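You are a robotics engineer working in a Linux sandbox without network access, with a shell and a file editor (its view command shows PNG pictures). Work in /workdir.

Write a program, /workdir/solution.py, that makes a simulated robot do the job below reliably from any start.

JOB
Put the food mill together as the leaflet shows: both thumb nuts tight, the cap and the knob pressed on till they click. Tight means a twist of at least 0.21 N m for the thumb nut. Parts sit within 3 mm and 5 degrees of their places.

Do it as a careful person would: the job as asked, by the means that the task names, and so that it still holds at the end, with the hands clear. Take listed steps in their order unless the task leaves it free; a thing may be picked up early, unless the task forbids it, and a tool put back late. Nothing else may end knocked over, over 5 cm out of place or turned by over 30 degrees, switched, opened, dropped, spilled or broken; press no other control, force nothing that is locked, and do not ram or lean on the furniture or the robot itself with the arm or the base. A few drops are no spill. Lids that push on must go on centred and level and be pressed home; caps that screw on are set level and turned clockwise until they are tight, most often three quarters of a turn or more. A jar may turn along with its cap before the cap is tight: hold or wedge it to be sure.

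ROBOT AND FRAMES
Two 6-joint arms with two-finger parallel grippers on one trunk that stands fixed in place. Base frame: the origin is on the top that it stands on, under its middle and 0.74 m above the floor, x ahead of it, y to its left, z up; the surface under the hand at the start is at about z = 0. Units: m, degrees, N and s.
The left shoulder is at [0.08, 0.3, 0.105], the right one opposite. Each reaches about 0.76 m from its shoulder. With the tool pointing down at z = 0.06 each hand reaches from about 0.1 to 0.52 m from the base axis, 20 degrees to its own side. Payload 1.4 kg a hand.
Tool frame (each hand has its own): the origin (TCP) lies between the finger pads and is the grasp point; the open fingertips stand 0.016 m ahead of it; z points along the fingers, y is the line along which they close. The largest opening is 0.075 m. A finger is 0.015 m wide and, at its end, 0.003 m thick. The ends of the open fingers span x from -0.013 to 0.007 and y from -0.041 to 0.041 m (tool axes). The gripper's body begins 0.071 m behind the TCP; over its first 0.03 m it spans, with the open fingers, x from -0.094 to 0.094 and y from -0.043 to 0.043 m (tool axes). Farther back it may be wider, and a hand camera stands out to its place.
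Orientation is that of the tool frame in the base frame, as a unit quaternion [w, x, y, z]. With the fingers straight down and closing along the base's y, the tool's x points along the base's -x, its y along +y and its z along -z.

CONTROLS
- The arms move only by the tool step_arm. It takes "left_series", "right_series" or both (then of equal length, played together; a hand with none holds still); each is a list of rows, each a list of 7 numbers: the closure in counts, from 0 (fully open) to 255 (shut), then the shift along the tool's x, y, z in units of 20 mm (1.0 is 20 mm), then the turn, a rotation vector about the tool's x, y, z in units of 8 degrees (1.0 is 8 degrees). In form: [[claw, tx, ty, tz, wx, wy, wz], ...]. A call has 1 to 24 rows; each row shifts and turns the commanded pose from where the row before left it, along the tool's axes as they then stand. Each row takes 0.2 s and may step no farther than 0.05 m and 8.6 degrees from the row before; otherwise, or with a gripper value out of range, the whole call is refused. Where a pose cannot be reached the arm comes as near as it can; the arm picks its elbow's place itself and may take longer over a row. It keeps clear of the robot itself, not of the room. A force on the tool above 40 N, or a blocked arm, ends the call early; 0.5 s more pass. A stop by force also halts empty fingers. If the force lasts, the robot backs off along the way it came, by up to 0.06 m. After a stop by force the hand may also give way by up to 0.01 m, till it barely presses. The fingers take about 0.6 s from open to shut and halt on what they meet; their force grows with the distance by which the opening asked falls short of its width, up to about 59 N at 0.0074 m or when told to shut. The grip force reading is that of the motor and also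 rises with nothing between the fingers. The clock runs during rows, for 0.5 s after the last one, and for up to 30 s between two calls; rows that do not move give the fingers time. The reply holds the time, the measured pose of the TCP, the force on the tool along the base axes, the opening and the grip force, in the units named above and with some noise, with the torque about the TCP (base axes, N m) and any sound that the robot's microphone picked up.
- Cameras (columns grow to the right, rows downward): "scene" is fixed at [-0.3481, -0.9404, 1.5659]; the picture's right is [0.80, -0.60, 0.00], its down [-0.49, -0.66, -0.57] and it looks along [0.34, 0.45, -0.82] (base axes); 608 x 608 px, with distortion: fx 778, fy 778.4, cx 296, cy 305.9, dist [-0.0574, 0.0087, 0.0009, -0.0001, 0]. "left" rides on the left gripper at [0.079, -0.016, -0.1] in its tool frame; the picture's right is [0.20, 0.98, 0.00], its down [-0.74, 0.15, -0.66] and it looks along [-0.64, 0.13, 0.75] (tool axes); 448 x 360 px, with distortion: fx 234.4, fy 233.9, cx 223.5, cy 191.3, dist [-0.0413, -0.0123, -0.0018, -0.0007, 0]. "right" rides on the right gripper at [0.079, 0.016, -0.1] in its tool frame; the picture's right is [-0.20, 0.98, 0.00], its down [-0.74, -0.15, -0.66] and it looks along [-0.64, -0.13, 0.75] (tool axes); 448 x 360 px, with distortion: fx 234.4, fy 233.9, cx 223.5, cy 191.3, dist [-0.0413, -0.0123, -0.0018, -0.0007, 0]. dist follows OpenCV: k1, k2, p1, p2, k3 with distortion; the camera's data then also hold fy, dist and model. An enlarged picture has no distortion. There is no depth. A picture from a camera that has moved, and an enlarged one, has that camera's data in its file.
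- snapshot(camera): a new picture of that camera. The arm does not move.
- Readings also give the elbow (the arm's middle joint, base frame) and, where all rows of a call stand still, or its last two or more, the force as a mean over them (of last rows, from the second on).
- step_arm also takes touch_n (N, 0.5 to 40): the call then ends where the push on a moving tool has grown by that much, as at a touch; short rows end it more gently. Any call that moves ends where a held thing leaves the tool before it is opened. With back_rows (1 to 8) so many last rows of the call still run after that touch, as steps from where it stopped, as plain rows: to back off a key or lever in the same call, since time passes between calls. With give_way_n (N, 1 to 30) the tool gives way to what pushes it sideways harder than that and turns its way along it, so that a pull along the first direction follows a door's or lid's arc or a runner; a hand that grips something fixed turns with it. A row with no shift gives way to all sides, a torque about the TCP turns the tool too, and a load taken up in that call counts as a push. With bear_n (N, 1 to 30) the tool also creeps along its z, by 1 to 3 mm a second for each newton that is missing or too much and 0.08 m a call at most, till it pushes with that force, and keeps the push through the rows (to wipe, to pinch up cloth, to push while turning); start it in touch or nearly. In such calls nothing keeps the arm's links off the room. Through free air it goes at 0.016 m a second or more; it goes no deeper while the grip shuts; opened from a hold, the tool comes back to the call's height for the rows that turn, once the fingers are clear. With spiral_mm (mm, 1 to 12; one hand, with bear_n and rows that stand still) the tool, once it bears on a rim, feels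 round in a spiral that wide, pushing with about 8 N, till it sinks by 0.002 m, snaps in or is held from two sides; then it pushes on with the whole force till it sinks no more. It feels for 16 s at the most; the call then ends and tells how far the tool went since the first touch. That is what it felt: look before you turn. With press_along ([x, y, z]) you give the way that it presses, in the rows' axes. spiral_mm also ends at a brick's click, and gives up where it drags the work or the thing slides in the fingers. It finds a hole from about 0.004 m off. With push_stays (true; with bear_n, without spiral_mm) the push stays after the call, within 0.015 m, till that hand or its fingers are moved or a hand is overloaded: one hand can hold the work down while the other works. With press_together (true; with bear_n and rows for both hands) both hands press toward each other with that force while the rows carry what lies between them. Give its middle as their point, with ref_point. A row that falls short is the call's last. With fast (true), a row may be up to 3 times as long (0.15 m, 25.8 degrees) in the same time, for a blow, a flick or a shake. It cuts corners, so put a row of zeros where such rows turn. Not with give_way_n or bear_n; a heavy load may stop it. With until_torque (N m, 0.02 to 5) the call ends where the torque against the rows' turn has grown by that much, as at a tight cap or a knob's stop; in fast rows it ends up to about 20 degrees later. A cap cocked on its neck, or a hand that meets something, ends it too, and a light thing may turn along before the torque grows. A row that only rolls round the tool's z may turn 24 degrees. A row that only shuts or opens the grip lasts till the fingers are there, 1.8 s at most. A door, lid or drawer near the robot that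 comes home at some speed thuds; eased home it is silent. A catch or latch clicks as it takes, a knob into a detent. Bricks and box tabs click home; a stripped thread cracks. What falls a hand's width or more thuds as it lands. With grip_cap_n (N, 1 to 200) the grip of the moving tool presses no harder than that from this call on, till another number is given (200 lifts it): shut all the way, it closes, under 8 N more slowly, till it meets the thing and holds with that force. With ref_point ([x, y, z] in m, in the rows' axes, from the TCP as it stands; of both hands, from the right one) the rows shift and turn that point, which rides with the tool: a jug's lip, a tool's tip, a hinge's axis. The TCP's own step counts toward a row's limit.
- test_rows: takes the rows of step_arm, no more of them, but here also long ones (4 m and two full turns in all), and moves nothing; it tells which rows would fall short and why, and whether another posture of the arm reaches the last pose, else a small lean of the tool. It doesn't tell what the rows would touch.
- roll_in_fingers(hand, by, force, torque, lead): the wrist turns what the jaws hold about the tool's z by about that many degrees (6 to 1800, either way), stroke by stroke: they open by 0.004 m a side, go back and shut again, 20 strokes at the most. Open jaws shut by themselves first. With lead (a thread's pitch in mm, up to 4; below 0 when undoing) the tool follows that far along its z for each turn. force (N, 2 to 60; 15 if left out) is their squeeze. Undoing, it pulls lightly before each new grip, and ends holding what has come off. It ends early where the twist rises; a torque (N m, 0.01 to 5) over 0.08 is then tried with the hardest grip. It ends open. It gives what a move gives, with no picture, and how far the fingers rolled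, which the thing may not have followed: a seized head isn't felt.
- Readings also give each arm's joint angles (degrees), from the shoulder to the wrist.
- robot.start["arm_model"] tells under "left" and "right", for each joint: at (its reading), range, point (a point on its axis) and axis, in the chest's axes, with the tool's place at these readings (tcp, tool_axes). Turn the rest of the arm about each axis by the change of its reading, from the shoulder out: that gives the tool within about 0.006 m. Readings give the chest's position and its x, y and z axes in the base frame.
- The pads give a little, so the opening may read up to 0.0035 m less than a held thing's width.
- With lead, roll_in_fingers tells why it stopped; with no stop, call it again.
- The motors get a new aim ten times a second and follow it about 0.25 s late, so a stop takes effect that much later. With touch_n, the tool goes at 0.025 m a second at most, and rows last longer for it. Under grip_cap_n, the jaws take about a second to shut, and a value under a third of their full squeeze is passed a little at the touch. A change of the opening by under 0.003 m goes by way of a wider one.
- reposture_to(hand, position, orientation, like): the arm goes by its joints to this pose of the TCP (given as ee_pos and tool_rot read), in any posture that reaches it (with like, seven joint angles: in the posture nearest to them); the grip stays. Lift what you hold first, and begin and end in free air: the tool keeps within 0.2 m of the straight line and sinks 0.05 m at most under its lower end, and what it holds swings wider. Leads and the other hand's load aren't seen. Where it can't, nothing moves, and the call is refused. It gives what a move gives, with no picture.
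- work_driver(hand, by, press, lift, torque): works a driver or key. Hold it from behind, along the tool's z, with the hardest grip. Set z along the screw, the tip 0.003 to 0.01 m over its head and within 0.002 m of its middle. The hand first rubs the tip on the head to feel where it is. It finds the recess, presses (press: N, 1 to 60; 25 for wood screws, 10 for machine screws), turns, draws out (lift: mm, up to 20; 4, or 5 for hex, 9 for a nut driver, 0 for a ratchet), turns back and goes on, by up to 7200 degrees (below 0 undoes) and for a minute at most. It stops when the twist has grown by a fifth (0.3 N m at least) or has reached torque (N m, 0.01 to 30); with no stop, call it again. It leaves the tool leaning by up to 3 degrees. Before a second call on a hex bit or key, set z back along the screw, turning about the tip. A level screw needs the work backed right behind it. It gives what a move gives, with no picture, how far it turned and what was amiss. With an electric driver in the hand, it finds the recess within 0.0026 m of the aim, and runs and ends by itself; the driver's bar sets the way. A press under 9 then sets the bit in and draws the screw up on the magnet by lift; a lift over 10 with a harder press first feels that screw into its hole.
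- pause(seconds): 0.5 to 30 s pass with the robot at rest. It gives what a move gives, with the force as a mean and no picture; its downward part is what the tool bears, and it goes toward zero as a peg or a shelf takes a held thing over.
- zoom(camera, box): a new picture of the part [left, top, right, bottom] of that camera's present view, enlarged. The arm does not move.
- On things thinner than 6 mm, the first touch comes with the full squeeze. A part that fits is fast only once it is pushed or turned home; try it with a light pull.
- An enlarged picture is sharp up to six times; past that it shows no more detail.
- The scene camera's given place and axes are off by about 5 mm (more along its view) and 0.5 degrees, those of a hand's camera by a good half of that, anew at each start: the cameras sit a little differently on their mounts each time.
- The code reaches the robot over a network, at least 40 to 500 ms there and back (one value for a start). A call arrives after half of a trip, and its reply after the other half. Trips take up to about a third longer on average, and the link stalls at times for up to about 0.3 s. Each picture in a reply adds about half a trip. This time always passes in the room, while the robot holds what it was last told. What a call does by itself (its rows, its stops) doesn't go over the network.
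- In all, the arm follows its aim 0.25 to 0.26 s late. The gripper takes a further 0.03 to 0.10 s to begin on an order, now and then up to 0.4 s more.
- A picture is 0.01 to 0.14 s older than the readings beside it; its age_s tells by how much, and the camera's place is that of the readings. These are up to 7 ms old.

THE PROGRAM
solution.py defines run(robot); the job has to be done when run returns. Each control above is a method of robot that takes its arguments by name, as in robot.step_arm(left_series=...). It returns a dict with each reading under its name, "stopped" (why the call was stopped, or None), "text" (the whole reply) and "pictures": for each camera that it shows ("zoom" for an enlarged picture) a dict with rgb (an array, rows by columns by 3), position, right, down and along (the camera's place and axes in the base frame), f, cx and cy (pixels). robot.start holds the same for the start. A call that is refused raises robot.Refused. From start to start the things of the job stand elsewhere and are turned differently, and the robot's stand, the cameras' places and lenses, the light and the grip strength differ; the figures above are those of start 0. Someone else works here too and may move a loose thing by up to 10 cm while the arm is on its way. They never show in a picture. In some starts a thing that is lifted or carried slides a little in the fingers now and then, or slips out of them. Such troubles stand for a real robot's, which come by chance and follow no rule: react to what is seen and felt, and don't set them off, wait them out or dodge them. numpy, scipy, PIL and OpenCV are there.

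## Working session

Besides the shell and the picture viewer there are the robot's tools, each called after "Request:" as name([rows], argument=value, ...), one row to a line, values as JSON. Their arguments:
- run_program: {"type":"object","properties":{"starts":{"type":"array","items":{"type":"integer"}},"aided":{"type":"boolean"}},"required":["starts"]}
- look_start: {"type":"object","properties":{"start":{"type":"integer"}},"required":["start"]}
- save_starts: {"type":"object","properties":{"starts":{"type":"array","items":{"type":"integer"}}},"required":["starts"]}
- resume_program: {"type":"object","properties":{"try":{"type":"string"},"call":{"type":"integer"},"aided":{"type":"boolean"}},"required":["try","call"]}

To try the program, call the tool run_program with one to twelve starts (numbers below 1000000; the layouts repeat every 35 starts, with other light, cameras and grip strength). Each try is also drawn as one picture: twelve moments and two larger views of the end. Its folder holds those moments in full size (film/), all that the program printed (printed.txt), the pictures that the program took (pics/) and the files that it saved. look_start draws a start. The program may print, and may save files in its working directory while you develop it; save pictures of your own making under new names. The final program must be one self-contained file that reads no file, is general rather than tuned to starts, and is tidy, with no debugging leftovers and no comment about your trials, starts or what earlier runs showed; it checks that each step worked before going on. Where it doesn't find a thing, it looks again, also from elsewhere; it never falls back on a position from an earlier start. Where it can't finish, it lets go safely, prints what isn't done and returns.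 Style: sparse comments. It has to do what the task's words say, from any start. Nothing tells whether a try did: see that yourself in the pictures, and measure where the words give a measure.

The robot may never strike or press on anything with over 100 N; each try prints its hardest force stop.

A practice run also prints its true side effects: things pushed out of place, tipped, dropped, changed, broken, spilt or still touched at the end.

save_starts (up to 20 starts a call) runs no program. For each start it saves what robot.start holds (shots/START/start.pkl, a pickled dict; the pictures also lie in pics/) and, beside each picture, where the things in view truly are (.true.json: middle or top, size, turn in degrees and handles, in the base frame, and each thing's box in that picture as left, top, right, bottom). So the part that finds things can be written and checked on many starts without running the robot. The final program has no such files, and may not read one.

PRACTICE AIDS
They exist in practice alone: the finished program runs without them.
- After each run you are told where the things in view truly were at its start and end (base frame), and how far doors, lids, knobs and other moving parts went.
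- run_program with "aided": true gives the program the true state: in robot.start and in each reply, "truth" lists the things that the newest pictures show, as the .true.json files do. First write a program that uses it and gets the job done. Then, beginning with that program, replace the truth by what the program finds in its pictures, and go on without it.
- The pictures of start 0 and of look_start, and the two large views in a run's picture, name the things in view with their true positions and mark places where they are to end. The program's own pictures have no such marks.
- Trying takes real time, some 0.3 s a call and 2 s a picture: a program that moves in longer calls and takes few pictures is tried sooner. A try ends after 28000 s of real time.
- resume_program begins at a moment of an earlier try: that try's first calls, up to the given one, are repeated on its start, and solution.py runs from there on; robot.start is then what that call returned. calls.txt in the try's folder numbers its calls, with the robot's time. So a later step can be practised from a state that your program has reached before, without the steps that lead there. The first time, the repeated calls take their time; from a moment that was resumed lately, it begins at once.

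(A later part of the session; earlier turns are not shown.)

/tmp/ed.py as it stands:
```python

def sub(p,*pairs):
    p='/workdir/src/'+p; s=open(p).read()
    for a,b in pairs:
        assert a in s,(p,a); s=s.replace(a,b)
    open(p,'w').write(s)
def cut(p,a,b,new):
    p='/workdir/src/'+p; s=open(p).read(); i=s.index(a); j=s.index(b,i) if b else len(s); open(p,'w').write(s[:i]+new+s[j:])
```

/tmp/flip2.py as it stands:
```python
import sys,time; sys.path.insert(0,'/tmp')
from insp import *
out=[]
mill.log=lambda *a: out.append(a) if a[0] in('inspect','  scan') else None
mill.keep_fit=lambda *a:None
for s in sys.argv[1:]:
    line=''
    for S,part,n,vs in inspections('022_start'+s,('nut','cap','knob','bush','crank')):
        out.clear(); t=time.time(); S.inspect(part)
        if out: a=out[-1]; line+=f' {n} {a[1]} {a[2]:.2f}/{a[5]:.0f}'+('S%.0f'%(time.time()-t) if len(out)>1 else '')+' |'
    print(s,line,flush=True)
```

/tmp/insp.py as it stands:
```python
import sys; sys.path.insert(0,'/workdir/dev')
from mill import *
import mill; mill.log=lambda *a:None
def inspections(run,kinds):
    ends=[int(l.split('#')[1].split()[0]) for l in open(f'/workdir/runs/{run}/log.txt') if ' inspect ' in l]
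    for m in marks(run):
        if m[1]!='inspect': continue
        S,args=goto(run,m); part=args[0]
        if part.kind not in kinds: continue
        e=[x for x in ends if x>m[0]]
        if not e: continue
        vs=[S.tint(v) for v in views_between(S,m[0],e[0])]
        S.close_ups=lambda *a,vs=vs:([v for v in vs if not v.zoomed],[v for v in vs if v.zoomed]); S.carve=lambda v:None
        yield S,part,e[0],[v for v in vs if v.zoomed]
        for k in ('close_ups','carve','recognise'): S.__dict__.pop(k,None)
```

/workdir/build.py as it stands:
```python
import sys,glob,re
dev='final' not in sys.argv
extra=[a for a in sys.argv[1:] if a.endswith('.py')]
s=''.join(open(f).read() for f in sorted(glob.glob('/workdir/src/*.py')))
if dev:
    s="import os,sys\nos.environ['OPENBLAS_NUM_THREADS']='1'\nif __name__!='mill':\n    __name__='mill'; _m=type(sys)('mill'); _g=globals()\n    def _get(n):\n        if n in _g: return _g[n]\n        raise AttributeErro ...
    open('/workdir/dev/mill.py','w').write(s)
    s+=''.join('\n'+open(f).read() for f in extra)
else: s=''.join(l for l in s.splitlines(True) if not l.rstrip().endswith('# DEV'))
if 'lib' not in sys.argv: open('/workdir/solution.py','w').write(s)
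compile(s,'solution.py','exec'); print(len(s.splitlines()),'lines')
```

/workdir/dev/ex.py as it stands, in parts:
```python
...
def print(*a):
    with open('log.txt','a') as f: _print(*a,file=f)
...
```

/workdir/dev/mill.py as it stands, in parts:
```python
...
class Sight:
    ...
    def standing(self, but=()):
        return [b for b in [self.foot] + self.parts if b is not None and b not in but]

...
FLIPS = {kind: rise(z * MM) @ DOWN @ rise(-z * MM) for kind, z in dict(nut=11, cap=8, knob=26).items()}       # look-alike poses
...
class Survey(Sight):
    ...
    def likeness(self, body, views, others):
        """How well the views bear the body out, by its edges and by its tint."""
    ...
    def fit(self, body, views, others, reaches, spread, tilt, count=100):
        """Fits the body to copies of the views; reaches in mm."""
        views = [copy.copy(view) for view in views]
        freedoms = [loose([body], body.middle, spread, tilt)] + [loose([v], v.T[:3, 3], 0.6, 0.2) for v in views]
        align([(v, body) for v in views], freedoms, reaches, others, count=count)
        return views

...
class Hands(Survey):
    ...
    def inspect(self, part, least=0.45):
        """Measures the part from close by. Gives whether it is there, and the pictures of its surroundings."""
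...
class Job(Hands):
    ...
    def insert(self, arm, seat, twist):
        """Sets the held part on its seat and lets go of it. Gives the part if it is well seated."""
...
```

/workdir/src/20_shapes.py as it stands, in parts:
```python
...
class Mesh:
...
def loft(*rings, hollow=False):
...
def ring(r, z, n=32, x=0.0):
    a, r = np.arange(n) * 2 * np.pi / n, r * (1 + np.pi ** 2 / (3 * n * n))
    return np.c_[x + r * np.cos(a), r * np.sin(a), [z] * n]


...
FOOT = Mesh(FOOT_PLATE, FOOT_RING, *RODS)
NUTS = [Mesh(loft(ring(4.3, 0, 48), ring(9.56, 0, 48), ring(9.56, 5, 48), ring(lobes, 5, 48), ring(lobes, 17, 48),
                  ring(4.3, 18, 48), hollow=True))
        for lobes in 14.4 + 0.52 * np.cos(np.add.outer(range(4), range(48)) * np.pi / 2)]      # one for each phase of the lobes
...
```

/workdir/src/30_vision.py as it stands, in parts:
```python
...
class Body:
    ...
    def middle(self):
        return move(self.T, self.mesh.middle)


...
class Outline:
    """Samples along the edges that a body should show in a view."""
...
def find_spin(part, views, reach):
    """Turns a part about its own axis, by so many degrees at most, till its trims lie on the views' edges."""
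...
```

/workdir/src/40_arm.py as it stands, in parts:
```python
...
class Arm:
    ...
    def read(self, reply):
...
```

```bash
cd /workdir; cat src/70_survey.py
```

```text
# ---------------------------------------------------------------- finding the parts

SHOWN, GROUND, FOREIGN, DARK, PALE, RED, TAN = 1 << np.arange(7, dtype=np.uint8)


def leaning(tilts, step=15, spins=(0,)):
    """Attitudes with these tilts toward all sides, about a step apart, each at these spins (degrees)."""
    counts = [max(round(360 * np.sin(tilt * DEG) / step), 1) for tilt in tilts]
    sides = [turn(2, np.arange(n) * 2 * np.pi / n) for n in counts]
    leans = np.vstack([Z @ turn(1, tilt * DEG) @ inv(Z) for Z, tilt in zip(sides, tilts)])
    return each(leans, turn(2, np.multiply(spins, DEG)))


def rolled(rolls, yaws):
    return each(turn(2, np.multiply(yaws, DEG)), turn(0, np.multiply(rolls, DEG)))


# Per kind: its tint and, for each way to lie, the blot that it makes (height, half length, radius in mm) and its attitudes.
LOOKS = {
    'bowl': (PALE, [(38, 0, 60, leaning([0, 8], 8))]),
    'bridge': (RED, [(15, 104, 12, rolled([0, 90], np.arange(-6, 7, 1.5)))]),
    'hopper': (FOREIGN, [(52, 0, 72, leaning([0, 9], 9, range(0, 180, 4)))]),
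    'sieve': (PALE, [(4, 0, 44, leaning([0, 7, 14, 21, 153], 7))]),
    'paddle': (DARK, [(10, 0, 34, leaning([0, 8, 16, 24, 32], 9, range(0, 180, 12))),
                      (28, 0, 22, each(turn(2, degrees(0, 360, 8)), turn(1, 115 * DEG) @ turn(2, degrees(21, -30, -23))))]),
    'tube': (DARK, [(60, 0, 10, leaning([0])), (11, 38, 10, turn(2, degrees(-10, 11, 4)) @ turn(1, np.pi / 2))]),
    'crank': (PALE, [(18, 30, 11, rolled([0, 90, -90], np.r_[-15:16:5, 165:196:5]))]),
    'knob': (TAN, [(20, 0, 12, leaning([0, 79, 92, 180]))]),
    'bush': (PALE, [(26, 0, 11, leaning([0])), (14, 0, 12, leaning([35, 90]))]),
    'nut': (DARK, [(10, 0, 12, leaning([0, 18, 35, 90, 145, 180], 18))]),
    'cap': (RED, [(9, 0, 10, leaning([0, 35, 90, 180], 20))]),
}
FLIPS = {kind: rise(z * MM) @ DOWN @ rise(-z * MM) for kind, z in dict(nut=11, cap=8, knob=26).items()}       # look-alike poses
COUNTS = {kind: 2 if kind in ('tube', 'nut') else 1 for kind in LOOKS}


def hues(rgb):
    """Red over green, blue over green and brightness, as logarithms."""
    r, g, b = np.moveaxis(np.log(cv2.blur(rgb, (3, 3)).astype(np.float32) + 6), -1, 0)
    return np.dstack([r - g, b - g, (r + g + b) / 3])


def grow(mask, by):
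    size = np.ones((2 * abs(by) + 1,) * 2, np.uint8)
    return (cv2.dilate if by > 0 else cv2.erode)(np.uint8(mask), size) > 0


def facing(view, point):
    """How well a view shows this point: its pixels per mm there, 0 if hidden."""
    P = move(inv(view.T), point)
    u = view.pixel(P)
    if P[2] < 0.03 or not view.shows(u, 6) or not view.flags[int(u[1]), int(u[0])] & SHOWN:
        return 0.0
    return view.f * MM / norm(P)


class Survey(Sight):
    """Knows where the parts lie and how high everything else is."""

    def sample_wood(self, views):
        spots = move(self.board.T, rng.uniform([-0.4, -0.15, 0], [0.4, -0.1, 0], (900, 3)))
        found = {}
        for view in views:
            u = view.project(spots)
            x, y = u[view.shows(u)].astype(int).T
            found.setdefault(view.arm, []).append(hues(view.rgb)[y, x][view.mask(view.obstacles(()))[y, x] == 0])
        overall = np.median(np.vstack([c for some in found.values() for c in some]), axis=0)
        self.wood = {arm: np.median(np.vstack(some + [[overall] * 50]), axis=0) for arm, some in found.items()}

    def shows_board(self, view, z):
        back = np.linalg.inv(view.on_level(z)).astype(np.float32)
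        v, u = np.indices(view.size[::-1], np.float32)
        x, y, w = [a * u + b * v + c for a, b, c in back]
        return (w > 0) & (self.floor.ravel()[cells(np.dstack([x, y]) / np.maximum(w, 0.1)[..., None])] > 0)

    def tint(self, view):
        """Sorts the view's pixels by colour."""
        warm, blue, light = np.moveaxis(hues(view.rgb) - self.wood[view.arm].astype(np.float32), -1, 0)
        board, rim = self.shows_board(view, 0) | self.shows_board(view, BOARD_TOP * MM), int(view.f / 80) + 1
        plain = (blue > -0.14) & (blue < 0.1) & (warm < 0.17) & (light > -1.15)
        green, wood = (warm < -0.33) & grow(board, rim), (blue - warm < 0.15) & ~grow(board, -rim)
        ground = plain & (green | wood | grow(board, rim) & ~grow(board, -rim))
        _, labels, stats, _ = cv2.connectedComponentsWithStats(np.uint8(grow(ground, -1)), connectivity=4)
        wide = (labels > 0) & (stats[labels, cv2.CC_STAT_AREA] > 1500)
        shown = ~grow(view.mask(view.obstacles(())), 2) & (view.rgb.max(2) > 0)
        red = warm > 0.35
        view.flags = shown * (SHOWN + GROUND * wide + FOREIGN * ~ground + RED * red
                              + DARK * (~ground & ~red & (light < -0.45))
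                              + PALE * (~ground & ~red & (light > -0.15) & (blue > 0.03))
                              + TAN * ((blue < -0.13) & (warm > -0.12) & ~red & (light > -0.9)))
        return view

    def carve(self, views):
        """Lowers the clutter wherever bare ground was seen through the air."""
        heights = np.full(GRID, 1.0, np.float32)
        for z in np.array([130, 100, 80, 64, 48, 36, 26, BOARD_TOP, 8, 0]) * MM:
            votes, looks = np.zeros((2, *GRID), np.uint8)
            for flags in (overhead(view, view.flags, z) for view in views if view.arm):
                votes += flags & GROUND > 0
                looks += flags & SHOWN
            heights[(votes > looks // 5) & (z > self.floor - MM)] = z
        self.unseen = np.minimum(self.unseen, heights)
        self.tidy()

    def tidy(self):
        """Takes what is known out of the clutter. Nothing is taken to rise steeply from open ground."""
        known = self.shadow(self.standing())
        for arm in self.arms:
            known |= norm(places() - arm.base[:2], axis=-1) < 0.075
        clutter = cv2.morphologyEx(self.unseen * ~known, cv2.MORPH_OPEN, np.ones((3, 3)))
        inland = cv2.distanceTransform(np.uint8(clutter > self.floor + MM), cv2.DIST_L2, 5) * CELL
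        self.clutter = np.minimum(clutter, 0.065 + 2 * inland).clip(self.floor)
        self.slopes = np.minimum(clutter, 1.3 * inland).clip(self.floor)

    def shadow(self, bodies):
        """The ground that these bodies hide."""
        under = stamp(np.zeros(GRID), bodies) > 0
        return grow(under, 4) | grow(under, 12) & (self.floor > 0)

    def tour(self, arm, spots, most, seen):
        """Pictures that together show the spots from several sides. seen: the cameras that looked before."""
        space = self.space(arm)
        q, cameras = self.pool(arm)
        k = rng.permutation(len(q))[:2500]
        k = k[space.clear(q[k], 0.02, load=self.loads.get(arm), shyness=0.012)][:700]
        q, cameras = q[k], np.concatenate([cameras[k], np.reshape(seen, (-1, 4, 4))])
        P = move(inv(cameras), spots)
        x, y, rays = P[..., 0] / P[..., 2], P[..., 1] / P[..., 2], unit(cameras[:, None, :3, 3] - spots)
        worth = ((P[..., 2] > 0.1) & (abs(x) < 0.85) & (abs(y + 0.48) < 0.28) & (rays[..., 2] > 0.5)
                 ) * np.clip((0.46 - norm(P, axis=2)) / 0.16, 0, 1)
        want, chosen = np.ones_like(worth), []

        def spend(k):
            want[:] *= 1 - worth[k] * (0.4 + 0.6 * np.clip(1 - angle(rays, rays[k]) / (35 * DEG), 0, 1))

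        for k in range(len(q), len(cameras)):
            spend(k)
        for _ in range(most if len(q) else 0):
            gains = (worth * want).sum(1)[:len(q)]
            if gains.max() < 0.022 * len(spots):
                break
            chosen.append(gains.argmax())
            spend(chosen[-1])
        views = []
        while chosen:
            k = min(chosen, key=lambda k: abs((q[k] - arm.q) * [2, 1, 1, 1, 1, 1]).max())
            chosen.remove(k)
            if self.go(arm, q[k], space):
                views.append(self.snap(arm))
        return views

    def shares(self, views, flag, height):
        """Per cell: the share of the views that show this flag at this height over the ground."""
        share = 0
        for floor in (0, BOARD_TOP * MM):
            hits, looks = np.zeros((2, *GRID), np.uint8)
            for view in views:
                flags = overhead(view, view.unknown, floor + height)
                hits += flags & flag > 0
                looks += flags & SHOWN
            share = share + hits / (looks + np.float32(0.7)) * (abs(self.floor - floor) < MM)
        return share

    def blots(self, views, bare, tint, height, half, radius):
        """Places and bearings at which most views show such a blot amid bare ground."""
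        step = 1 + (half + radius > 30)
        share, bare = (cv2.resize(np.float32(m), None, fx=1 / step, fy=1 / step, interpolation=cv2.INTER_AREA)
                       for m in (self.shares(views, tint, height * MM), bare))
        n = int((half + radius + 24) * MM / (step * CELL))
        around = (np.moveaxis(np.indices((2 * n + 1,) * 2), 0, -1) - n) * step * CELL / MM
        best, bearing = np.full((2, *share.shape), -1, np.float32)
        for yaw in degrees(0, 180, 5 if half else 180):
            x, y = np.moveaxis(around @ turn(2, yaw)[:2, :2], -1, 0)
            gap = np.hypot(np.maximum(abs(x) - half, 0), y) - radius
            inner, outer = (np.float32(m / m.sum()) for m in (gap < 0, (gap > 10) & (gap < 22)))
            score = cv2.filter2D(share, -1, inner - 0.7 * outer) * np.minimum(cv2.filter2D(bare, -1, outer) / 0.4, 1)
            bearing[score > best] = yaw
            best = np.maximum(best, score)
        apart = 2 * int((half + radius) * MM / (step * CELL)) + 1
        peaks = np.argwhere((best == cv2.dilate(best, np.ones((apart, apart)))) & (best > 0.12))
        return [(float(best[i, j]), CORNER + CELL * (step * np.array([i, j]) + (step - 1) / 2), float(bearing[i, j]))
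                for i, j in peaks]

    def likeness(self, body, views, others):
        """How well the views bear the body out, by its edges and by its tint."""
        scores = []
        for view in views:
            outline = Outline(view, body, others, 120)
            if len(outline) > 8 and outline.share > 0.3:
                outline.seek(3, view.rgb)
                x, y = np.round((outline.u * 3 + outline.u.mean(0)) / 4).astype(int).T
                share = (view.flags[y, x] & LOOKS[body.kind][0] > 0).mean()
                scores.append(outline.agreement().mean() * min(0.5 + share, 1))
        return np.sum(scores) / (len(scores) + 0.25)

    def fit(self, body, views, others, reaches, spread, tilt, count=100):
        """Fits the body to copies of the views; reaches in mm."""
        views = [copy.copy(view) for view in views]
        freedoms = [loose([body], body.middle, spread, tilt)] + [loose([v], v.T[:3, 3], 0.6, 0.2) for v in views]
        align([(v, body) for v in views], freedoms, reaches, others, count=count)
        return views

    def witnesses(self, views, kind, point, others, most=5):
        """The views that show such a part here best, from different sides."""
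        probe, chosen = Body(SHAPES[kind], shift(point - SHAPES[kind].middle)), []
        for view in sorted(views, key=lambda v: -facing(v, point)):
            if facing(view, point) and len(chosen) < most \
                    and all(angle(view.T[:3, 3] - point, v.T[:3, 3] - point) > 12 * DEG for v in chosen) \
                    and Outline(view, probe, others, 40).share > 0.55:
                chosen.append(view)
        return chosen

    def guesses(self, kind, attitudes, place, views):
        """The likeliest poses for a part that lies near this place, with their votes."""
        mesh = SHAPES[kind]
        grain = (3 if mesh.radius > 0.04 else 2) * MM
        poses = shift([*place, 0]) @ attitudes @ shift(-mesh.heart)
        poses = rise(-(poses[:, 2, :3] @ mesh.points.T).min(1) - poses[:, 2, 3]) @ poses
        ground = self.floor.ravel()[cells(place + lattice(mesh.radius + 0.01, mesh.radius / 3)[:, :2])]
        heights = np.arange(ground.min(), ground.max() + (0.013 if kind in ('bridge', 'crank') else MM), 4 * MM)
        shifts = lattice(6 * grain, grain, heights)
        score = np.mean([votes(v, mesh, poses, shifts, grain, v.unknown & SHOWN == 0) for v in views], axis=0)
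        best, out = score.max(1) - 0.8 * score.mean(), []
        for k in np.argsort(-best)[:40]:
            if len(out) < 4 and all(angle(poses[k, :3, 2], T[:3, 2]) > 12 * DEG for _, T in out):
                out.append((float(best[k]), shift(shifts[score[k].argmax()]) @ poses[k]))
        return [guess for guess in out if guess[0] > 0.7 * out[0][0]]

    def recognise(self, kind, poses, views, others):
        """The best fit that starts from one of these poses, and its likeness. Of good fits, that which explains most edges wins."""
        def attempt(T):
            body = Body(SHAPES[kind], T, kind)
            near = [b for b in others if norm(b.middle - body.middle) < b.mesh.radius + 0.2]
            fitted = self.fit(body, views, near, (4, 2.5, 1.2), 3, 3)
            if kind in ('hopper', 'paddle', 'nut'):
                find_spin(body, fitted, 90)
                fitted = self.fit(body, fitted, near, (2.5, 1.2), 2, 2)
            likeness = self.likeness(body, fitted, near)
            evidence = (likeness - 0.6) * sum(Outline(view, body, near, 60).length for view in fitted) if likeness > 0.6 else 0
            return evidence + likeness, body, likeness

        best = max(map(attempt, poses), key=lambda found: found[0])
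        if kind in FLIPS:
            best = max(best, attempt(best[1].T @ FLIPS[kind]), key=lambda found: found[0])
        return best[1:]

    def search(self, kind, views, count=1, near=None, but=()):
        """Finds so many parts of a kind that are not known yet."""
        tint, ways = LOOKS[kind]
        others, suspects, found = self.standing(but), [], []
        for view in views:
            view.unknown = view.flags * ~grow(view.mask(view.obstacles(others)), 1)
        bare = grow(self.shares(views, GROUND, 0) > 0.2, 1)
        blots = [(*blot, way) for way in ways for blot in self.blots(views, bare, tint, *way[:3])]
        blots = [b for b in blots if (near is None or norm(b[1] - near[:2]) < 0.16)
                 and (abs((b[1] - self.board.middle[:2]) @ self.board.T[:2, :2]) < [0.62, 0.33]).all()]
        blots.sort(key=lambda blot: -blot[0])
        for strength, place, yaw, (height, *_, attitudes) in blots[:4 if SHAPES[kind].radius > 0.04 else 20]:
            if sum(s[0] > 0.42 for s in suspects) >= count + 1 or strength < 0.25 * blots[0][0]:
                break
            among = self.witnesses(views, kind, np.r_[place, self.floor.ravel()[cells(place)] + height * MM], others)
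            if among:
                guesses = self.guesses(kind, turn(2, yaw) @ attitudes, place, among)
                mesh = SHAPES[kind]
                around = move(guesses[0][1], mesh.middle) + (mesh.radius + 4 * MM) * turn(2, degrees(0, 360, 15))[:, :3, 0]
                score = (guesses[0][0] + 0.2 * strength) * min(0.3 + bare.ravel()[cells(around)].mean(), 1)
                suspects.append((score, strength, [T for _, T in guesses], among))
        for score, strength, poses, among in sorted(suspects, key=lambda s: -s[0])[:count + 2]:
            body, likeness = self.recognise(kind, poses, among, others)
            log('  blot', kind, strength, body.middle, float(score), float(likeness), len(among), len(suspects))  # DEV
            if likeness > 0.42:
                found.append((likeness + 2 * score, body))
        bodies = []
        for _, body in sorted(found, key=lambda f: -f[0]):
            if len(bodies) < count and all(norm(body.middle - b.middle) > 0.018 for b in bodies + others):
                bodies.append(body)
        return bodies

    def tumble(self, mesh, centre, reach, count, relief):
        """Random poses in which a part might come to rest around this place."""
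        dots = np.float32(mesh.dots(max(mesh.radius / 5, 6 * MM)) - mesh.heart)

        def landed(T):
            P = move(np.float32(T), dots)
            return rise((relief.ravel()[cells(P)] - P[..., 2]).max(1)) @ T

        places = turn(2, rng.uniform(0, 2 * np.pi, count))[:, :3, 0] * reach * np.sqrt(rng.random((count, 1)))
        T = landed(pose(Rotation.from_quat(rng.normal(size=(count, 4))).as_matrix(), centre + places))
        for step in np.geomspace(0.5, MM / mesh.radius, 26):
            jolts = pose(Rotation.from_rotvec(rng.normal(0, step, (count, 3))).as_matrix(), rng.normal(0, MM, (count, 3)))
            tried = landed(T @ jolts)
            lower = tried[:, 2, 3] < T[:, 2, 3]
            T[lower] = tried[lower]
        return T @ shift(-mesh.heart)

    def scan(self, kind, views, others, centre, reach, rounds=18):
        """Finds a fallen part by its edges alone, however it lies and on whatever. Gives the best fit and its likeness."""
        mesh, relief, views = SHAPES[kind], stamp(self.floor, others), [copy.copy(view) for view in views]
        grain = (3 if mesh.radius > 0.04 else 2) * MM
        lower, upper = (edge(relief, np.ones((5, 5))).ravel() for edge in (cv2.erode, cv2.dilate))
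        for view in views:
            view.maps, view.known = {}, view.mask(view.obstacles(()))
            for outline in (Outline(view, body, others, 900) for body in others):
                for x, y in np.round(outline.u).astype(int).tolist():
                    cv2.circle(view.known, (x, y), round(1.2 * outline.fine + 1), 1, -1)

        def credit(poses):
            """Less than 1 for poses that sink into what stands there or float over it."""
            P = move(poses, mesh.dots(max(mesh.radius / 6, 5 * MM)))
            sunk, afloat = (lower[cells(P)] - P[..., 2]).max(1), (P[..., 2] - upper[cells(P)]).min(1)
            return 1 - 50 * np.clip(np.maximum(sunk - 3 * MM, afloat - 10 * MM), 0, 8 * MM)

        def likeliest(poses, shifts, count):
            score = sum(votes(view, mesh, poses, shifts, grain) for view in views)
            poses = shift(shifts[score.argmax(1)]) @ poses
            ranked, best = poses[np.argsort(-score.max(1) * credit(poses))], []
            while len(ranked) and len(best) < count:
                best.append(ranked[0])
                ranked = ranked[norm(move(ranked, mesh.middle) - move(ranked[0], mesh.middle), axis=1) > 3 * grain]
            return np.array(best)

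        wide, close = lattice(3 * grain, grain, [-grain, 0, grain]), lattice(grain, grain, [-grain, 0, grain])
        poses = np.vstack([likeliest(self.tumble(mesh, centre, reach, 1500, relief), wide, 20) for _ in range(rounds)])
        for jolt, count in ((3, 80), (10, 50), (8, 30), (6, 20), (8, 14), (4, 14), (2.5, 10), (1.5, 8)):
            turns = rng.normal(0, min(jolt * MM / mesh.radius, 0.3), (6000 // len(poses), 3))
            turns[0] = 0
            jolts = pose(Rotation.from_rotvec(turns).as_matrix(), rng.permuted(turns, axis=1) * mesh.radius / 3)
            poses = likeliest(each(poses @ shift(mesh.heart), jolts) @ shift(-mesh.heart), close, count)
        found = [self.recognise(kind, [T], views, others) for T in poses]
        log('  scan', kind, *[f'{b.middle} {s:.2f}' for b, s in found[:4]], max(s for _, s in found))  # DEV
        return max(found, key=lambda f: f[1] * credit(f[0].T[None])[0])

    def missing(self):
        held = self.parts + list(self.loads.values())
        return [(kind, n) for kind in COUNTS for n in [COUNTS[kind] - sum(b.kind == kind for b in held)] if n]

    def spots(self):
        return move(self.board.T, np.mgrid[-0.55:0.56:0.025, -0.17:0.26:0.025, 0.01:0.02].reshape(3, -1).T)

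    def take_stock(self, views, near=None):
        self.carve([self.tint(view) for view in views])
        for kind, count in self.missing():
            self.parts += self.search(kind, views, count, near)
        self.tidy()

    def get_bearings(self):
        """Calibrates the arms and finds the parts."""
        self.rise_from_start()
        views = []
        for bearings in ((-80, -50, -20, 10, 40, 68), (-65, -35, -5, 25, 55, 85)):
            for arm in self.arms:
                self.park(self.other(arm))
                own = self.sweep(arm, bearings)
                self.calibrate_lens(arm, own)
                views += own
                self.park(arm)
            views.append(self.snap(None))
            if self.find_foot(views):
                break
        else:
            raise Trouble('the foot of the mill is not to be seen')
        self.calibrate(views, [(40, 28), (20, 14), (7, 4)])
        self.sample_wood(views)
        self.carve([self.tint(view) for view in views])
        for arm in self.arms:
            views += self.tour(arm, self.spots(), 11, [view.T for view in views if view.arm])
            self.park(arm)
        if self.calibrate(views, [(16, 10), (7, 5), (4, 3)]) < 0.4:
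            raise Trouble('the arms could not be calibrated')
        self.unseen = np.maximum(self.unseen, np.float32(0.16))
        self.take_stock(views)
        self.ceiling = 0.0
```

```bash
cd /workdir; cat > /tmp/collar.py <<'E'
import sys,time; sys.path.insert(0,'/tmp')
from insp import *
def nuts(r,zb,zs,top=17):
    return [Mesh(loft(ring(4.3, 0, 48), ring(r, 0, 48), ring(r, zb, 48), ring(lobes, zs, 48), ring(lobes, top, 48), ring(4.3, 18, 48), hollow=True)) for lobes in 14.4 + 0.52 * np.cos(np.add.outer(range(4), range(48)) * np.pi / 2)]
for S,part,n,vs in inspections('022_start10',('nut',)):
    if n!=660: continue
    others=S.standing([part]); S.inspect(part); T0=part.T.copy()
    if T0[2,2]>0: T0=T0@FLIPS['nut']
    for r,zb,zs in [(9.56,5,5),(9,5,5),(8.5,5,5),(8,5,5),(9,4,5),(9,4,4),(8.5,4,5),(9,6,6),(9,5,6),(8.5,5,6),(9,3,4)]:
        mill.NUTS[:]=nuts(r,zb,zs); line=f'{r} {zb} {zs}: '
        for T in (T0,T0@FLIPS['nut']):
            body=Body(mill.NUTS[0],T,'nut'); f=S.fit(body,vs,others,(4,2.5,1.2),3,3); find_spin(body,f,90); f=S.fit(body,f,others,(2.5,1.2),2,2)
            line+=f' {S.likeness(body,f,others):.2f} {sum(Outline(v,body,others,60).length for v in f):.0f} z{body.middle[2]*1000:.1f} |'
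        print(line,flush=True)
E
timeout 300 python /tmp/collar.py
```

```text
9.56 5 5:  0.66 531 z28.0 | 0.76 351 z23.9 |
9 5 5:  0.78 528 z28.0 | 0.76 368 z23.9 |
8.5 5 5:  0.78 512 z28.1 | 0.75 364 z23.9 |
8 5 5:  0.66 520 z28.0 | 0.77 351 z23.9 |
9 4 5:  0.84 525 z28.0 | 0.77 362 z24.0 |
9 4 4:  0.73 536 z27.2 | 0.74 370 z22.9 |
8.5 4 5:  0.79 515 z27.9 | 0.77 369 z23.9 |
9 6 6:  0.71 512 z29.1 | 0.75 360 z25.2 |
9 5 6:  0.79 507 z29.4 | 0.74 357 z25.2 |
8.5 5 6:  0.75 517 z29.9 | 0.76 350 z25.1 |
9 3 4:  0.78 517 z26.7 | 0.74 362 z23.0 |
```

```bash
cd /workdir; sed -i 's/for r,zb,zs in \[.*\]:/for r,zb,zs in [(9,4,5),(8.8,4,5),(9,3.5,5),(9,4,5.5),(9,3.5,4.5),(8.8,3.5,5),(9.1,4,5),(9,3,5)]:/' /tmp/collar.py; timeout 300 python /tmp/collar.py; grep -n "nut" src/80_grips.py src/85_hands.py src/90_job.py
```

```text
9 4 5:  0.84 525 z28.0 | 0.77 362 z24.0 |
8.8 4 5:  0.86 528 z28.1 | 0.77 365 z24.0 |
9 3.5 5:  0.85 524 z28.0 | 0.75 371 z23.9 |
9 4 5.5:  0.83 511 z28.5 | 0.75 364 z24.6 |
9 3.5 4.5:  0.85 513 z27.4 | 0.75 368 z23.3 |
8.8 3.5 5:  0.85 524 z28.1 | 0.76 369 z23.9 |
9.1 4 5:  0.84 527 z28.0 | 0.76 367 z24.0 |
9 3 5:  0.83 523 z28.0 | 0.77 365 z23.9 |
src/80_grips.py:65:    ('nut', 29.8, 44, axial(11), np.r_[ALL_WAYS, -4, 4, -11, 11], [7, 9.5, 12], 11),
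src/80_grips.py:72:    Grip('nut', 29.8, 44, askew(11), ALL_WAYS, [11, 14], askew=True),
src/80_grips.py:82:RIGHTING = dict(tube=0, bowl=0, hopper=0, sieve=60, paddle=45, bush=20, bridge=52, nut=20, crank=50, knob=15, cap=24)
src/90_job.py:12:        self.lean = 2 if kind == 'nut' else 8                                           # degrees, while it enters
src/90_job.py:13:        self.wobble = (9 if kind in ('nut', 'crank') else 4.5) * DEG                    # till it is fastened
src/90_job.py:39:         ('nut', 'foot', -ROD_X, 137.4, 15.8, 31, 45), ('nut', 'foot', ROD_X, 137.4, 15.8, 31, 45),
src/90_job.py:42:NUT_PLAY = 8 * MM       # a nut drops freely to this height over its seat; there the thread begins
src/90_job.py:227:            if height > bottom + 3 * MM or seat.kind == 'nut':
src/90_job.py:267:        pressed, bottom = seat.kind in ('cap', 'knob'), NUT_PLAY * (seat.kind == 'nut')
src/90_job.py:340:    def stroke(self, arm, seat, nut):
src/90_job.py:341:        """The longest run of postures in which this hand turns clockwise about the nut."""
src/90_job.py:342:        space, runs = Space(self.heights([nut]), arm, self.other(arm), self.other(arm).parked), [(0, np.zeros((0, 6)))]
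src/90_job.py:351:    def grip_nut(self, arm, path, at, force):
src/90_job.py:360:        if not GRIPS['nut'].holds(arm.width):
src/90_job.py:361:            raise Trouble('the fingers missed the nut')
src/90_job.py:365:        self.grip_nut(arm, path, len(path) // 3, 200)
src/90_job.py:370:            log('tighten', turned / DEG, lag / DEG, arm.moment[2], true('nut'))  # DEV
src/90_job.py:376:    def screw_down(self, seat, nut):
src/90_job.py:377:        """Runs the nut down stroke by stroke and tightens it."""
src/90_job.py:380:            arm = max(self.arms, key=lambda a: len(self.stroke(a, seat, nut)) - 10 * norm((a.base - nut.middle)[:2]))
src/90_job.py:382:                path, tight = self.stroke(arm, seat, nut), False
src/90_job.py:384:                    raise Trouble('no hand can turn the nut')
src/90_job.py:387:                self.approach(arm, arm.tool(path[len(path) // 2]), 'nut')
src/90_job.py:388:                self.measure(arm, nut, seat)
src/90_job.py:389:                path = max(self.stroke(arm, seat, nut), path[:6], key=len)
src/90_job.py:394:                    self.grip_nut(arm, path, 0, 15)
src/90_job.py:396:                    log('turned', np.round((inv(seat.frame()) @ arm.tool())[:3, 3] / MM, 1), arm.moment[2], true('nut'))  # DEV
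src/90_job.py:405:                carry([nut], seat.frame() @ rise(MM) @ inv(nut.T))
src/90_job.py:406:                if self.seated(arm, seat, nut):
src/90_job.py:408:        raise Trouble('a thumb nut is not tight')
src/90_job.py:420:        for part in [b for b in self.parts if b.kind in ('bush', 'nut', 'knob', 'cap')]:
src/90_job.py:445:        if seat.kind == 'nut':
```

```bash
cd /workdir; python - <<'E'
exec(open('/tmp/ed.py').read())
sub('20_shapes.py',("ring(9.56, 0, 48), ring(9.56, 5, 48)","ring(8.85, 0, 48), ring(8.85, 3.8, 48)"))
E
python build.py lib; timeout 560 python /tmp/flip2.py 10 7 16 2 87 | cut -c1-700
```

```text
2715 lines
10  389 bush 0.86/1 | 494 nut 0.83/0 | 629 nut 0.82/89S3 | 660 nut 0.86/179 |
7  398 bush 0.83/90 | 511 nut 0.84/1 | 650 nut 0.85/1 | 753 crank 0.80/1 | 768 crank 0.78/1 | 831 knob 0.83/1 | 869 cap 0.89/1 |
16  528 bush 0.71/3S2 | 648 nut 0.82/2S3 | 775 nut 0.53/1S2 | 935 crank 0.66/3 | 1225 crank 0.82/2 | 1240 crank 0.83/1 | 1267 crank 0.80/1S2 | 1281 crank 0.78/1 | 1329 knob 0.60/1S2 | 1343 knob 0.60/4S2 | 1382 cap 0.89/1 |
2 
87  98 nut 0.79/1 | 134 cap 0.89/1 | 468 bush 0.82/2 | 582 nut 0.83/1 |
```

```bash
cd /workdir; cat src/40_arm.py
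```

```text
# ---------------------------------------------------------------- arms

LOW = np.array([-148, -88, 24, -88, -88, -118]) * DEG      # the elbow is kept from stretching out
HIGH = np.array([148, 118, 175, 88, 88, 118]) * DEG
BAND = np.array([0.3, 0.45, 0.5, 0.5, 0.4, 0.4]) * DEG      # by how much friction makes the joints trail
DOWN = turn(1, np.pi)
ZEROED = np.array([0, 25, 76, 79, 0, 0]) * DEG              # the posture in which the read position is about right
DOUBT = np.r_[np.array([0.7, 0.9, 1.1, 2, 2, 2.7]) * DEG, [3.5 * MM] * 3]
OPENING = 0.075
# Links as rods (mm): the frame that carries one, its ends, its radius.
LIMBS = [(0, (0, 0, -100), (0, 0, -50), 33), (0, (21, -1, -2), (21, 1, -2), 43), (1, (0, 0, 30), (0, 0, 264), 38),
         (2, (0, 0, 0), (45, 0, 50), 48), (2, (45, 0, 55), (245, 0, 60), 34), (3, (48, 0, -74), (-8, 0, -74), 36),
         (3, (0, 0, 0), (0, 0, -40), 38)]
MAST = [((0, 0, -20), (0, 0, 15), 48), ((0, 0, 15), (-5, 0, 65), 38), ((0, 0, 50), (-135, 0, 520), 22)]
LINKS = [Mesh(*[rod(a, b, r, ends=r / 2) for frame, a, b, r in LIMBS if frame == k]) for k in range(4)]


def to_segment(P, a, b):
    t = np.clip(((P - a) * (b - a)).sum(-1) / ((b - a) ** 2).sum(-1), 0, 1)
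    return norm(P - a - t[..., None] * (b - a), axis=-1)


class Arm:
    """One arm. q are its true joint angles: the readings plus the calibrated offsets."""

    def __init__(self, robot, name, report):
        self.robot, self.name, self.report = robot, name, report
        self.side = 1 if name == 'left' else -1
        start = robot.start
        joints = start['arm_model'][name]['point']
        self.base = np.round(np.add(start['chest position'], [*joints[0][:2], joints[1][2]]), 3)
        self.errors, self.offset, self.drift = np.zeros(9), np.zeros(6), np.zeros(3)
        self.claw, self.hands, self.parked = 0, {}, np.array([self.side * 25, -38, 112, 80, 0, 0]) * DEG
        self.read(start)
        self.aim, self.adrift, self.rows = self.reading.copy(), True, 0
        self.given_lens = inv(self.chain(self.reading)[-1]) @ camera_pose(start['pictures'][name])
        self.lens = self.given_lens.copy()

    def chain(self, q):
        """The frames of column, upper arm, forearm, wrist and tool."""
        column = shift(self.base + self.drift) @ turn(2, q[..., 0])
        upper = column @ shift([0.02, 0, 0]) @ turn(1, q[..., 1])
        fore = upper @ rise(0.264) @ turn(1, q[..., 2] - np.pi / 2)
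        wrist = fore @ shift([0.245, 0, 0.06]) @ turn(1, q[..., 3] - np.pi / 2)
        tool = wrist @ rise(-0.074) @ turn(0, -q[..., 4]) @ turn(2, -q[..., 5]) @ shift([-0.044, 0, -0.1663]) @ DOWN
        return column, upper, fore, wrist, tool

    def tool(self, q=None):
        return self.chain(self.q if q is None else q)[-1]

    def solve(self, T):
        """Joint angles for tool poses; NaN where out of reach."""
        x, y, z = np.moveaxis(move(T, [-0.044, 0, -0.1663]) - self.base - self.drift, -1, 0)
        swing = np.arctan2(y, x)
        M = turn(2, -swing) @ T @ DOWN
        pitch = np.arctan2(M[..., 0, 2], M[..., 2, 2])
        u, v, fore = np.hypot(x, y) - 0.02 + 0.074 * np.sin(pitch), z + 0.074 * np.cos(pitch), np.hypot(0.245, 0.06)
        cosine = (u * u + v * v - 0.264 ** 2 - fore ** 2) / (2 * 0.264 * fore)
        bend = np.arccos(np.where(abs(cosine) < 1, cosine, np.nan))
        shoulder = np.arctan2(u, v) - np.arctan2(fore * np.sin(bend), 0.264 + fore * np.cos(bend))
        elbow = bend + np.arctan2(0.06, 0.245)
        return np.stack([swing, shoulder, elbow, pitch + np.pi - shoulder - elbow,
                         np.arcsin(np.clip(M[..., 1, 2], -1, 1)), np.arctan2(-M[..., 1, 0], M[..., 1, 1])], -1)

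    def leeway(self, q):
        """Degrees to the nearest joint limit. The wrist has to stay ahead of the column, too."""
        q = q - self.offset
        upper, fore, wrist = np.moveaxis(np.cumsum(q[..., 1:4], -1), -1, 0)
        ahead = 0.264 * np.sin(upper) + 0.245 * np.sin(fore) - 0.06 * np.cos(fore) + 0.074 * np.sin(wrist)
        return np.nan_to_num(np.minimum(np.minimum(q - LOW, HIGH - q).min(-1), 4 * (ahead - 0.02)) / DEG, nan=-90)

    def lean(self, T, pivots, most, hinges=None):
        """Joint angles for tool poses that lean outward about the pivots as little as they must, and that lean."""
        axes = np.cross(unit((T[:, :3, 3] - self.base) * [1, 1, 0]), UP)
        if hinges is not None:
            axes = hinges * np.where((hinges * axes).sum(1) < 0, -1, 1)[:, None]
        q, leans, k = np.full((len(T), 6), np.nan), np.full(len(T), np.inf), np.arange(len(T))
        for lean in np.arange(0, most + 0.1, 2 if len(T) > 60 else 0.5):
            if len(k):
                R = Rotation.from_rotvec(lean * DEG * axes[k]).as_matrix()
                found = self.solve(shift(pivots[k]) @ pose(R, 0 * pivots[k]) @ shift(-pivots[k]) @ T[k])
                good = self.leeway(found) > 0.8
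                q[k[good]], leans[k[good]], k = found[good], lean, k[~good]
        return q, leans

    def sway(self, q):
        """The twist that each of the arm's errors gives the tool."""
        nudges = 1e-5 * np.eye(6)
        steps = self.tool(q + nudges) @ inv(self.tool(q))
        back = (self.tool(ZEROED + nudges) - self.tool(ZEROED))[:, :3, 3]
        return np.c_[np.c_[steps[:, :3, 3] - back, rotvec(steps)].T / 1e-5, np.eye(6, 3)]

    def correct(self, errors):
        """errors: the joints' offsets, and the tool's shift in the zeroed posture."""
        self.errors, self.offset = errors, errors[:6]
        self.drift = errors[6:] - (self.tool(ZEROED + self.offset) - self.tool(ZEROED))[:3, 3]

    def hand(self, width=None):
        mm = int(round((self.width if width is None else width) / MM))
        if mm not in self.hands:
            self.hands[mm] = gripper(mm, self.side)
        return self.hands[mm]

    def bodies(self):
        return [Body(mesh, T) for mesh, T in zip(LINKS + [self.hand()], self.chain(self.q))]

    def limbs(self, q):
        frames = self.chain(q)
        return [(move(frames[k], np.multiply(a, MM)), move(frames[k], np.multiply(b, MM)), r * MM) for k, a, b, r in LIMBS]

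    def pedestal(self):
        """The rod around the arm's foot plate that the robot's own guard keeps the hands out of."""
        return (*(self.base + self.drift + np.array([[5, -74, -62], [5, 74, -62]]) * MM), 33 * MM)

    def balls(self, q, width=OPENING):
        """Spheres that cover the hand at this opening: centres and radii."""
        y = width / MM / 2
        half = np.array([[-4, max(y + 16.5, 32), -64, 16], [-73, 39, -67, 36], [-4, y + 4.5, -27, 17], [0, y - 0.5, 10, 12]])
        spots = np.vstack([[80, -20 * self.side, -109, 21], [40, -10 * self.side, -112, 12], [-40, 0, -117, 38],
                           [-44, 0, -166, 40], half, half * [1, -1, 1, 1]]) * MM
        return move(self.tool(q), spots[:, :3]), spots[:, 3]

    @property
    def q(self):
        return self.reading + self.offset

    def read(self, reply):
        name, sign = self.name, -self.side
        j = reply[name + '_joint angles']
        q = np.array([sign * j[0], j[1], j[3], j[4], sign * (j[5] - 90), sign * j[6]]) * DEG
        self.reading = self.solve(pose(self.chain(q)[-1][:3, :3], reply[name + '_ee_pos'] + self.drift))
        if not abs(self.reading - q).max() < DEG:
            self.reading = q
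        self.width = max(reply[name + '_gripper_width'], 0.0)
        self.force, self.moment = np.array(reply[name + '_ft_force']), np.array(reply[name + '_moment'])

    def call(self, control, **args):
        try:
            reply = getattr(self.robot, control)(**args)
        except self.robot.Refused as refusal:
            raise Trouble(f'the robot refused a move ({refusal})') from None
        self.report(reply)
        return reply

    def series(self, aims):
        poses = self.chain(np.vstack([self.aim, aims]))[-1]
        steps = inv(poses[:-1]) @ poses[1:]
        rows = np.c_[steps[:, :3, 3] / 0.02, rotvec(steps) / (8 * DEG)].tolist()
        return {self.name + '_series': [[self.claw, *row] for row in rows]}

    def allows(self, path):
        """Whether the robot's own guard lets the arm through these postures."""
        try:
            return 'short' not in self.robot.test_rows(**self.series(path - self.offset))['text']
        except self.robot.Refused:
            return True

    def send(self, aims, **options):
        """Plays joint aims (as read) as rows; a row that would be too long is divided."""
        corners, most = np.vstack([self.aim, aims]), 3 if options.get('fast') else 1
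        poses = self.chain(corners)[-1]
        steps = inv(poses[:-1]) @ poses[1:]
        counts = np.maximum(norm(steps[:, :3, 3], axis=1) / 0.049, norm(rotvec(steps), axis=1) / (8.45 * DEG)) / most
        counts = np.where(counts < 1, 1, 1.2 * counts + 1).astype(int)
        aims = np.vstack([np.linspace(a, b, n + 1)[1:] for a, b, n in zip(corners, aims, counts)])
        self.rows += len(aims)
        for first in range(0, len(aims), 24):
            reply = self.call('step_arm', **self.series(aims[first:first + 24]), **options)
            self.aim = aims[first:first + 24][-1]
            if reply['stopped'] or 'out of reach' in reply['text']:
                self.aim, self.adrift = self.reading.copy(), True
                break
        if 'left the tool' in (reply['stopped'] or ''):
            raise Slip(f'the {self.name} hand lost what it held')
        return reply

    def trace(self, path, **options):
        """One row for each of these joint angles, leading each joint by its friction."""
        last, lead, aims = self.reading, self.aim - self.reading, []
        for q in path - self.offset:
            lead = np.clip(lead + 2.0 * (q - last), np.minimum(lead, -BAND), np.maximum(lead, BAND))
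            lead = lead if len(path) < 3 else (lead + np.clip(lead, -BAND, BAND)) / 2
            aims.append(np.clip(q + lead, LOW + 0.2 * DEG, HIGH - 0.2 * DEG))
            last = q
        return self.send(np.array(aims), **options)

    def glide(self, path, pace=1.0, **options):
        """Goes smoothly from where the arm is through these joint angles."""
        corners = np.vstack([self.q, path])
        at = np.linspace(0, len(corners) - 1, 8 * len(corners) + 40)
        dense = np.transpose([np.interp(at, range(len(corners)), joint) for joint in corners.T])
        poses = self.tool(dense)
        effort = np.max([norm(np.diff(poses[:, :3, 3], axis=0), axis=1) / 0.04, abs(np.diff(dense, axis=0)).max(1) / (7 * DEG),
                         norm(rotvec(inv(poses[:-1]) @ poses[1:]), axis=1) / (6.8 * DEG)], axis=0)
        done = np.r_[0, np.cumsum(effort + 1e-9)]
        count = int(np.ceil(done[-1] / pace))
        strides = np.r_[0.2, 0.55, np.ones(count - 1), 0.6, 0.3, 0.1] if count > 1 else np.ones(2)
        marks = np.cumsum(strides) / strides.sum() * done[-1]
        return self.trace(np.transpose([np.interp(marks, done, joint) for joint in dense.T]), **options)

    def straight(self, T, pace=0.3, **options):
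        path = self.solve(between(self.tool(), T, np.linspace(0, 1, 9)[1:]))
        if np.isnan(path).any():
            raise Trouble('a pose is out of reach')
        return self.glide(path, pace, **options)

    def settle(self, T, points=((0, 0, 0),), sideways=0.8 * MM, height=1.5 * MM, tries=6):
        """Corrects till these points of the tool are as near to their places as asked."""
        for attempt in range(tries + 1):
            off = move(T, points) - move(self.tool(), points)
            error = norm(off[:, :2], axis=1).max()
            if attempt == tries or max(error / sideways, abs(off[:, 2]).max() / height) < 1 + 0.12 * attempt:
                return error
            self.straight(T)

    def strain(self):
        """How far the tool is held back from where it is told to be."""
        return norm((self.tool(self.aim) - self.tool(self.reading))[:3, 3])

    def relax(self):
        """In touch: takes the push off."""
        for _ in range(2):
            if (abs(self.aim - self.reading) > 1.5 * BAND).any():
                self.send(np.linspace(self.aim, self.reading, 4)[1:])

    def anchor(self):
        """In free air: sets the robot's commanded pose anew. It is unknown after a stop, and strays over many rows."""
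        if self.adrift or self.rows > 50:
            q, sign = np.clip(self.reading if self.adrift else self.aim, LOW + DEG / 2, HIGH - DEG / 2), -self.side
            T, j, self.adrift, self.rows = self.chain(q)[-1], q / DEG, False, 0
            with suppress(Trouble):
                self.call('reposture_to', hand=self.name, position=(T[:3, 3] - self.drift).tolist(),
                          orientation=np.roll(Rotation.from_matrix(T[:3, :3]).as_quat(), 1).tolist(),
                          like=[sign * j[0], j[1], 0.0, j[2], j[3], sign * j[4] + 90, sign * j[5]])
                self.aim = q

    def grip(self, width, **options):
        self.claw = int(round(255 * (1 - np.clip(width / OPENING, 0, 1))))
        return self.send(np.array([self.aim] * 2), **options)
```

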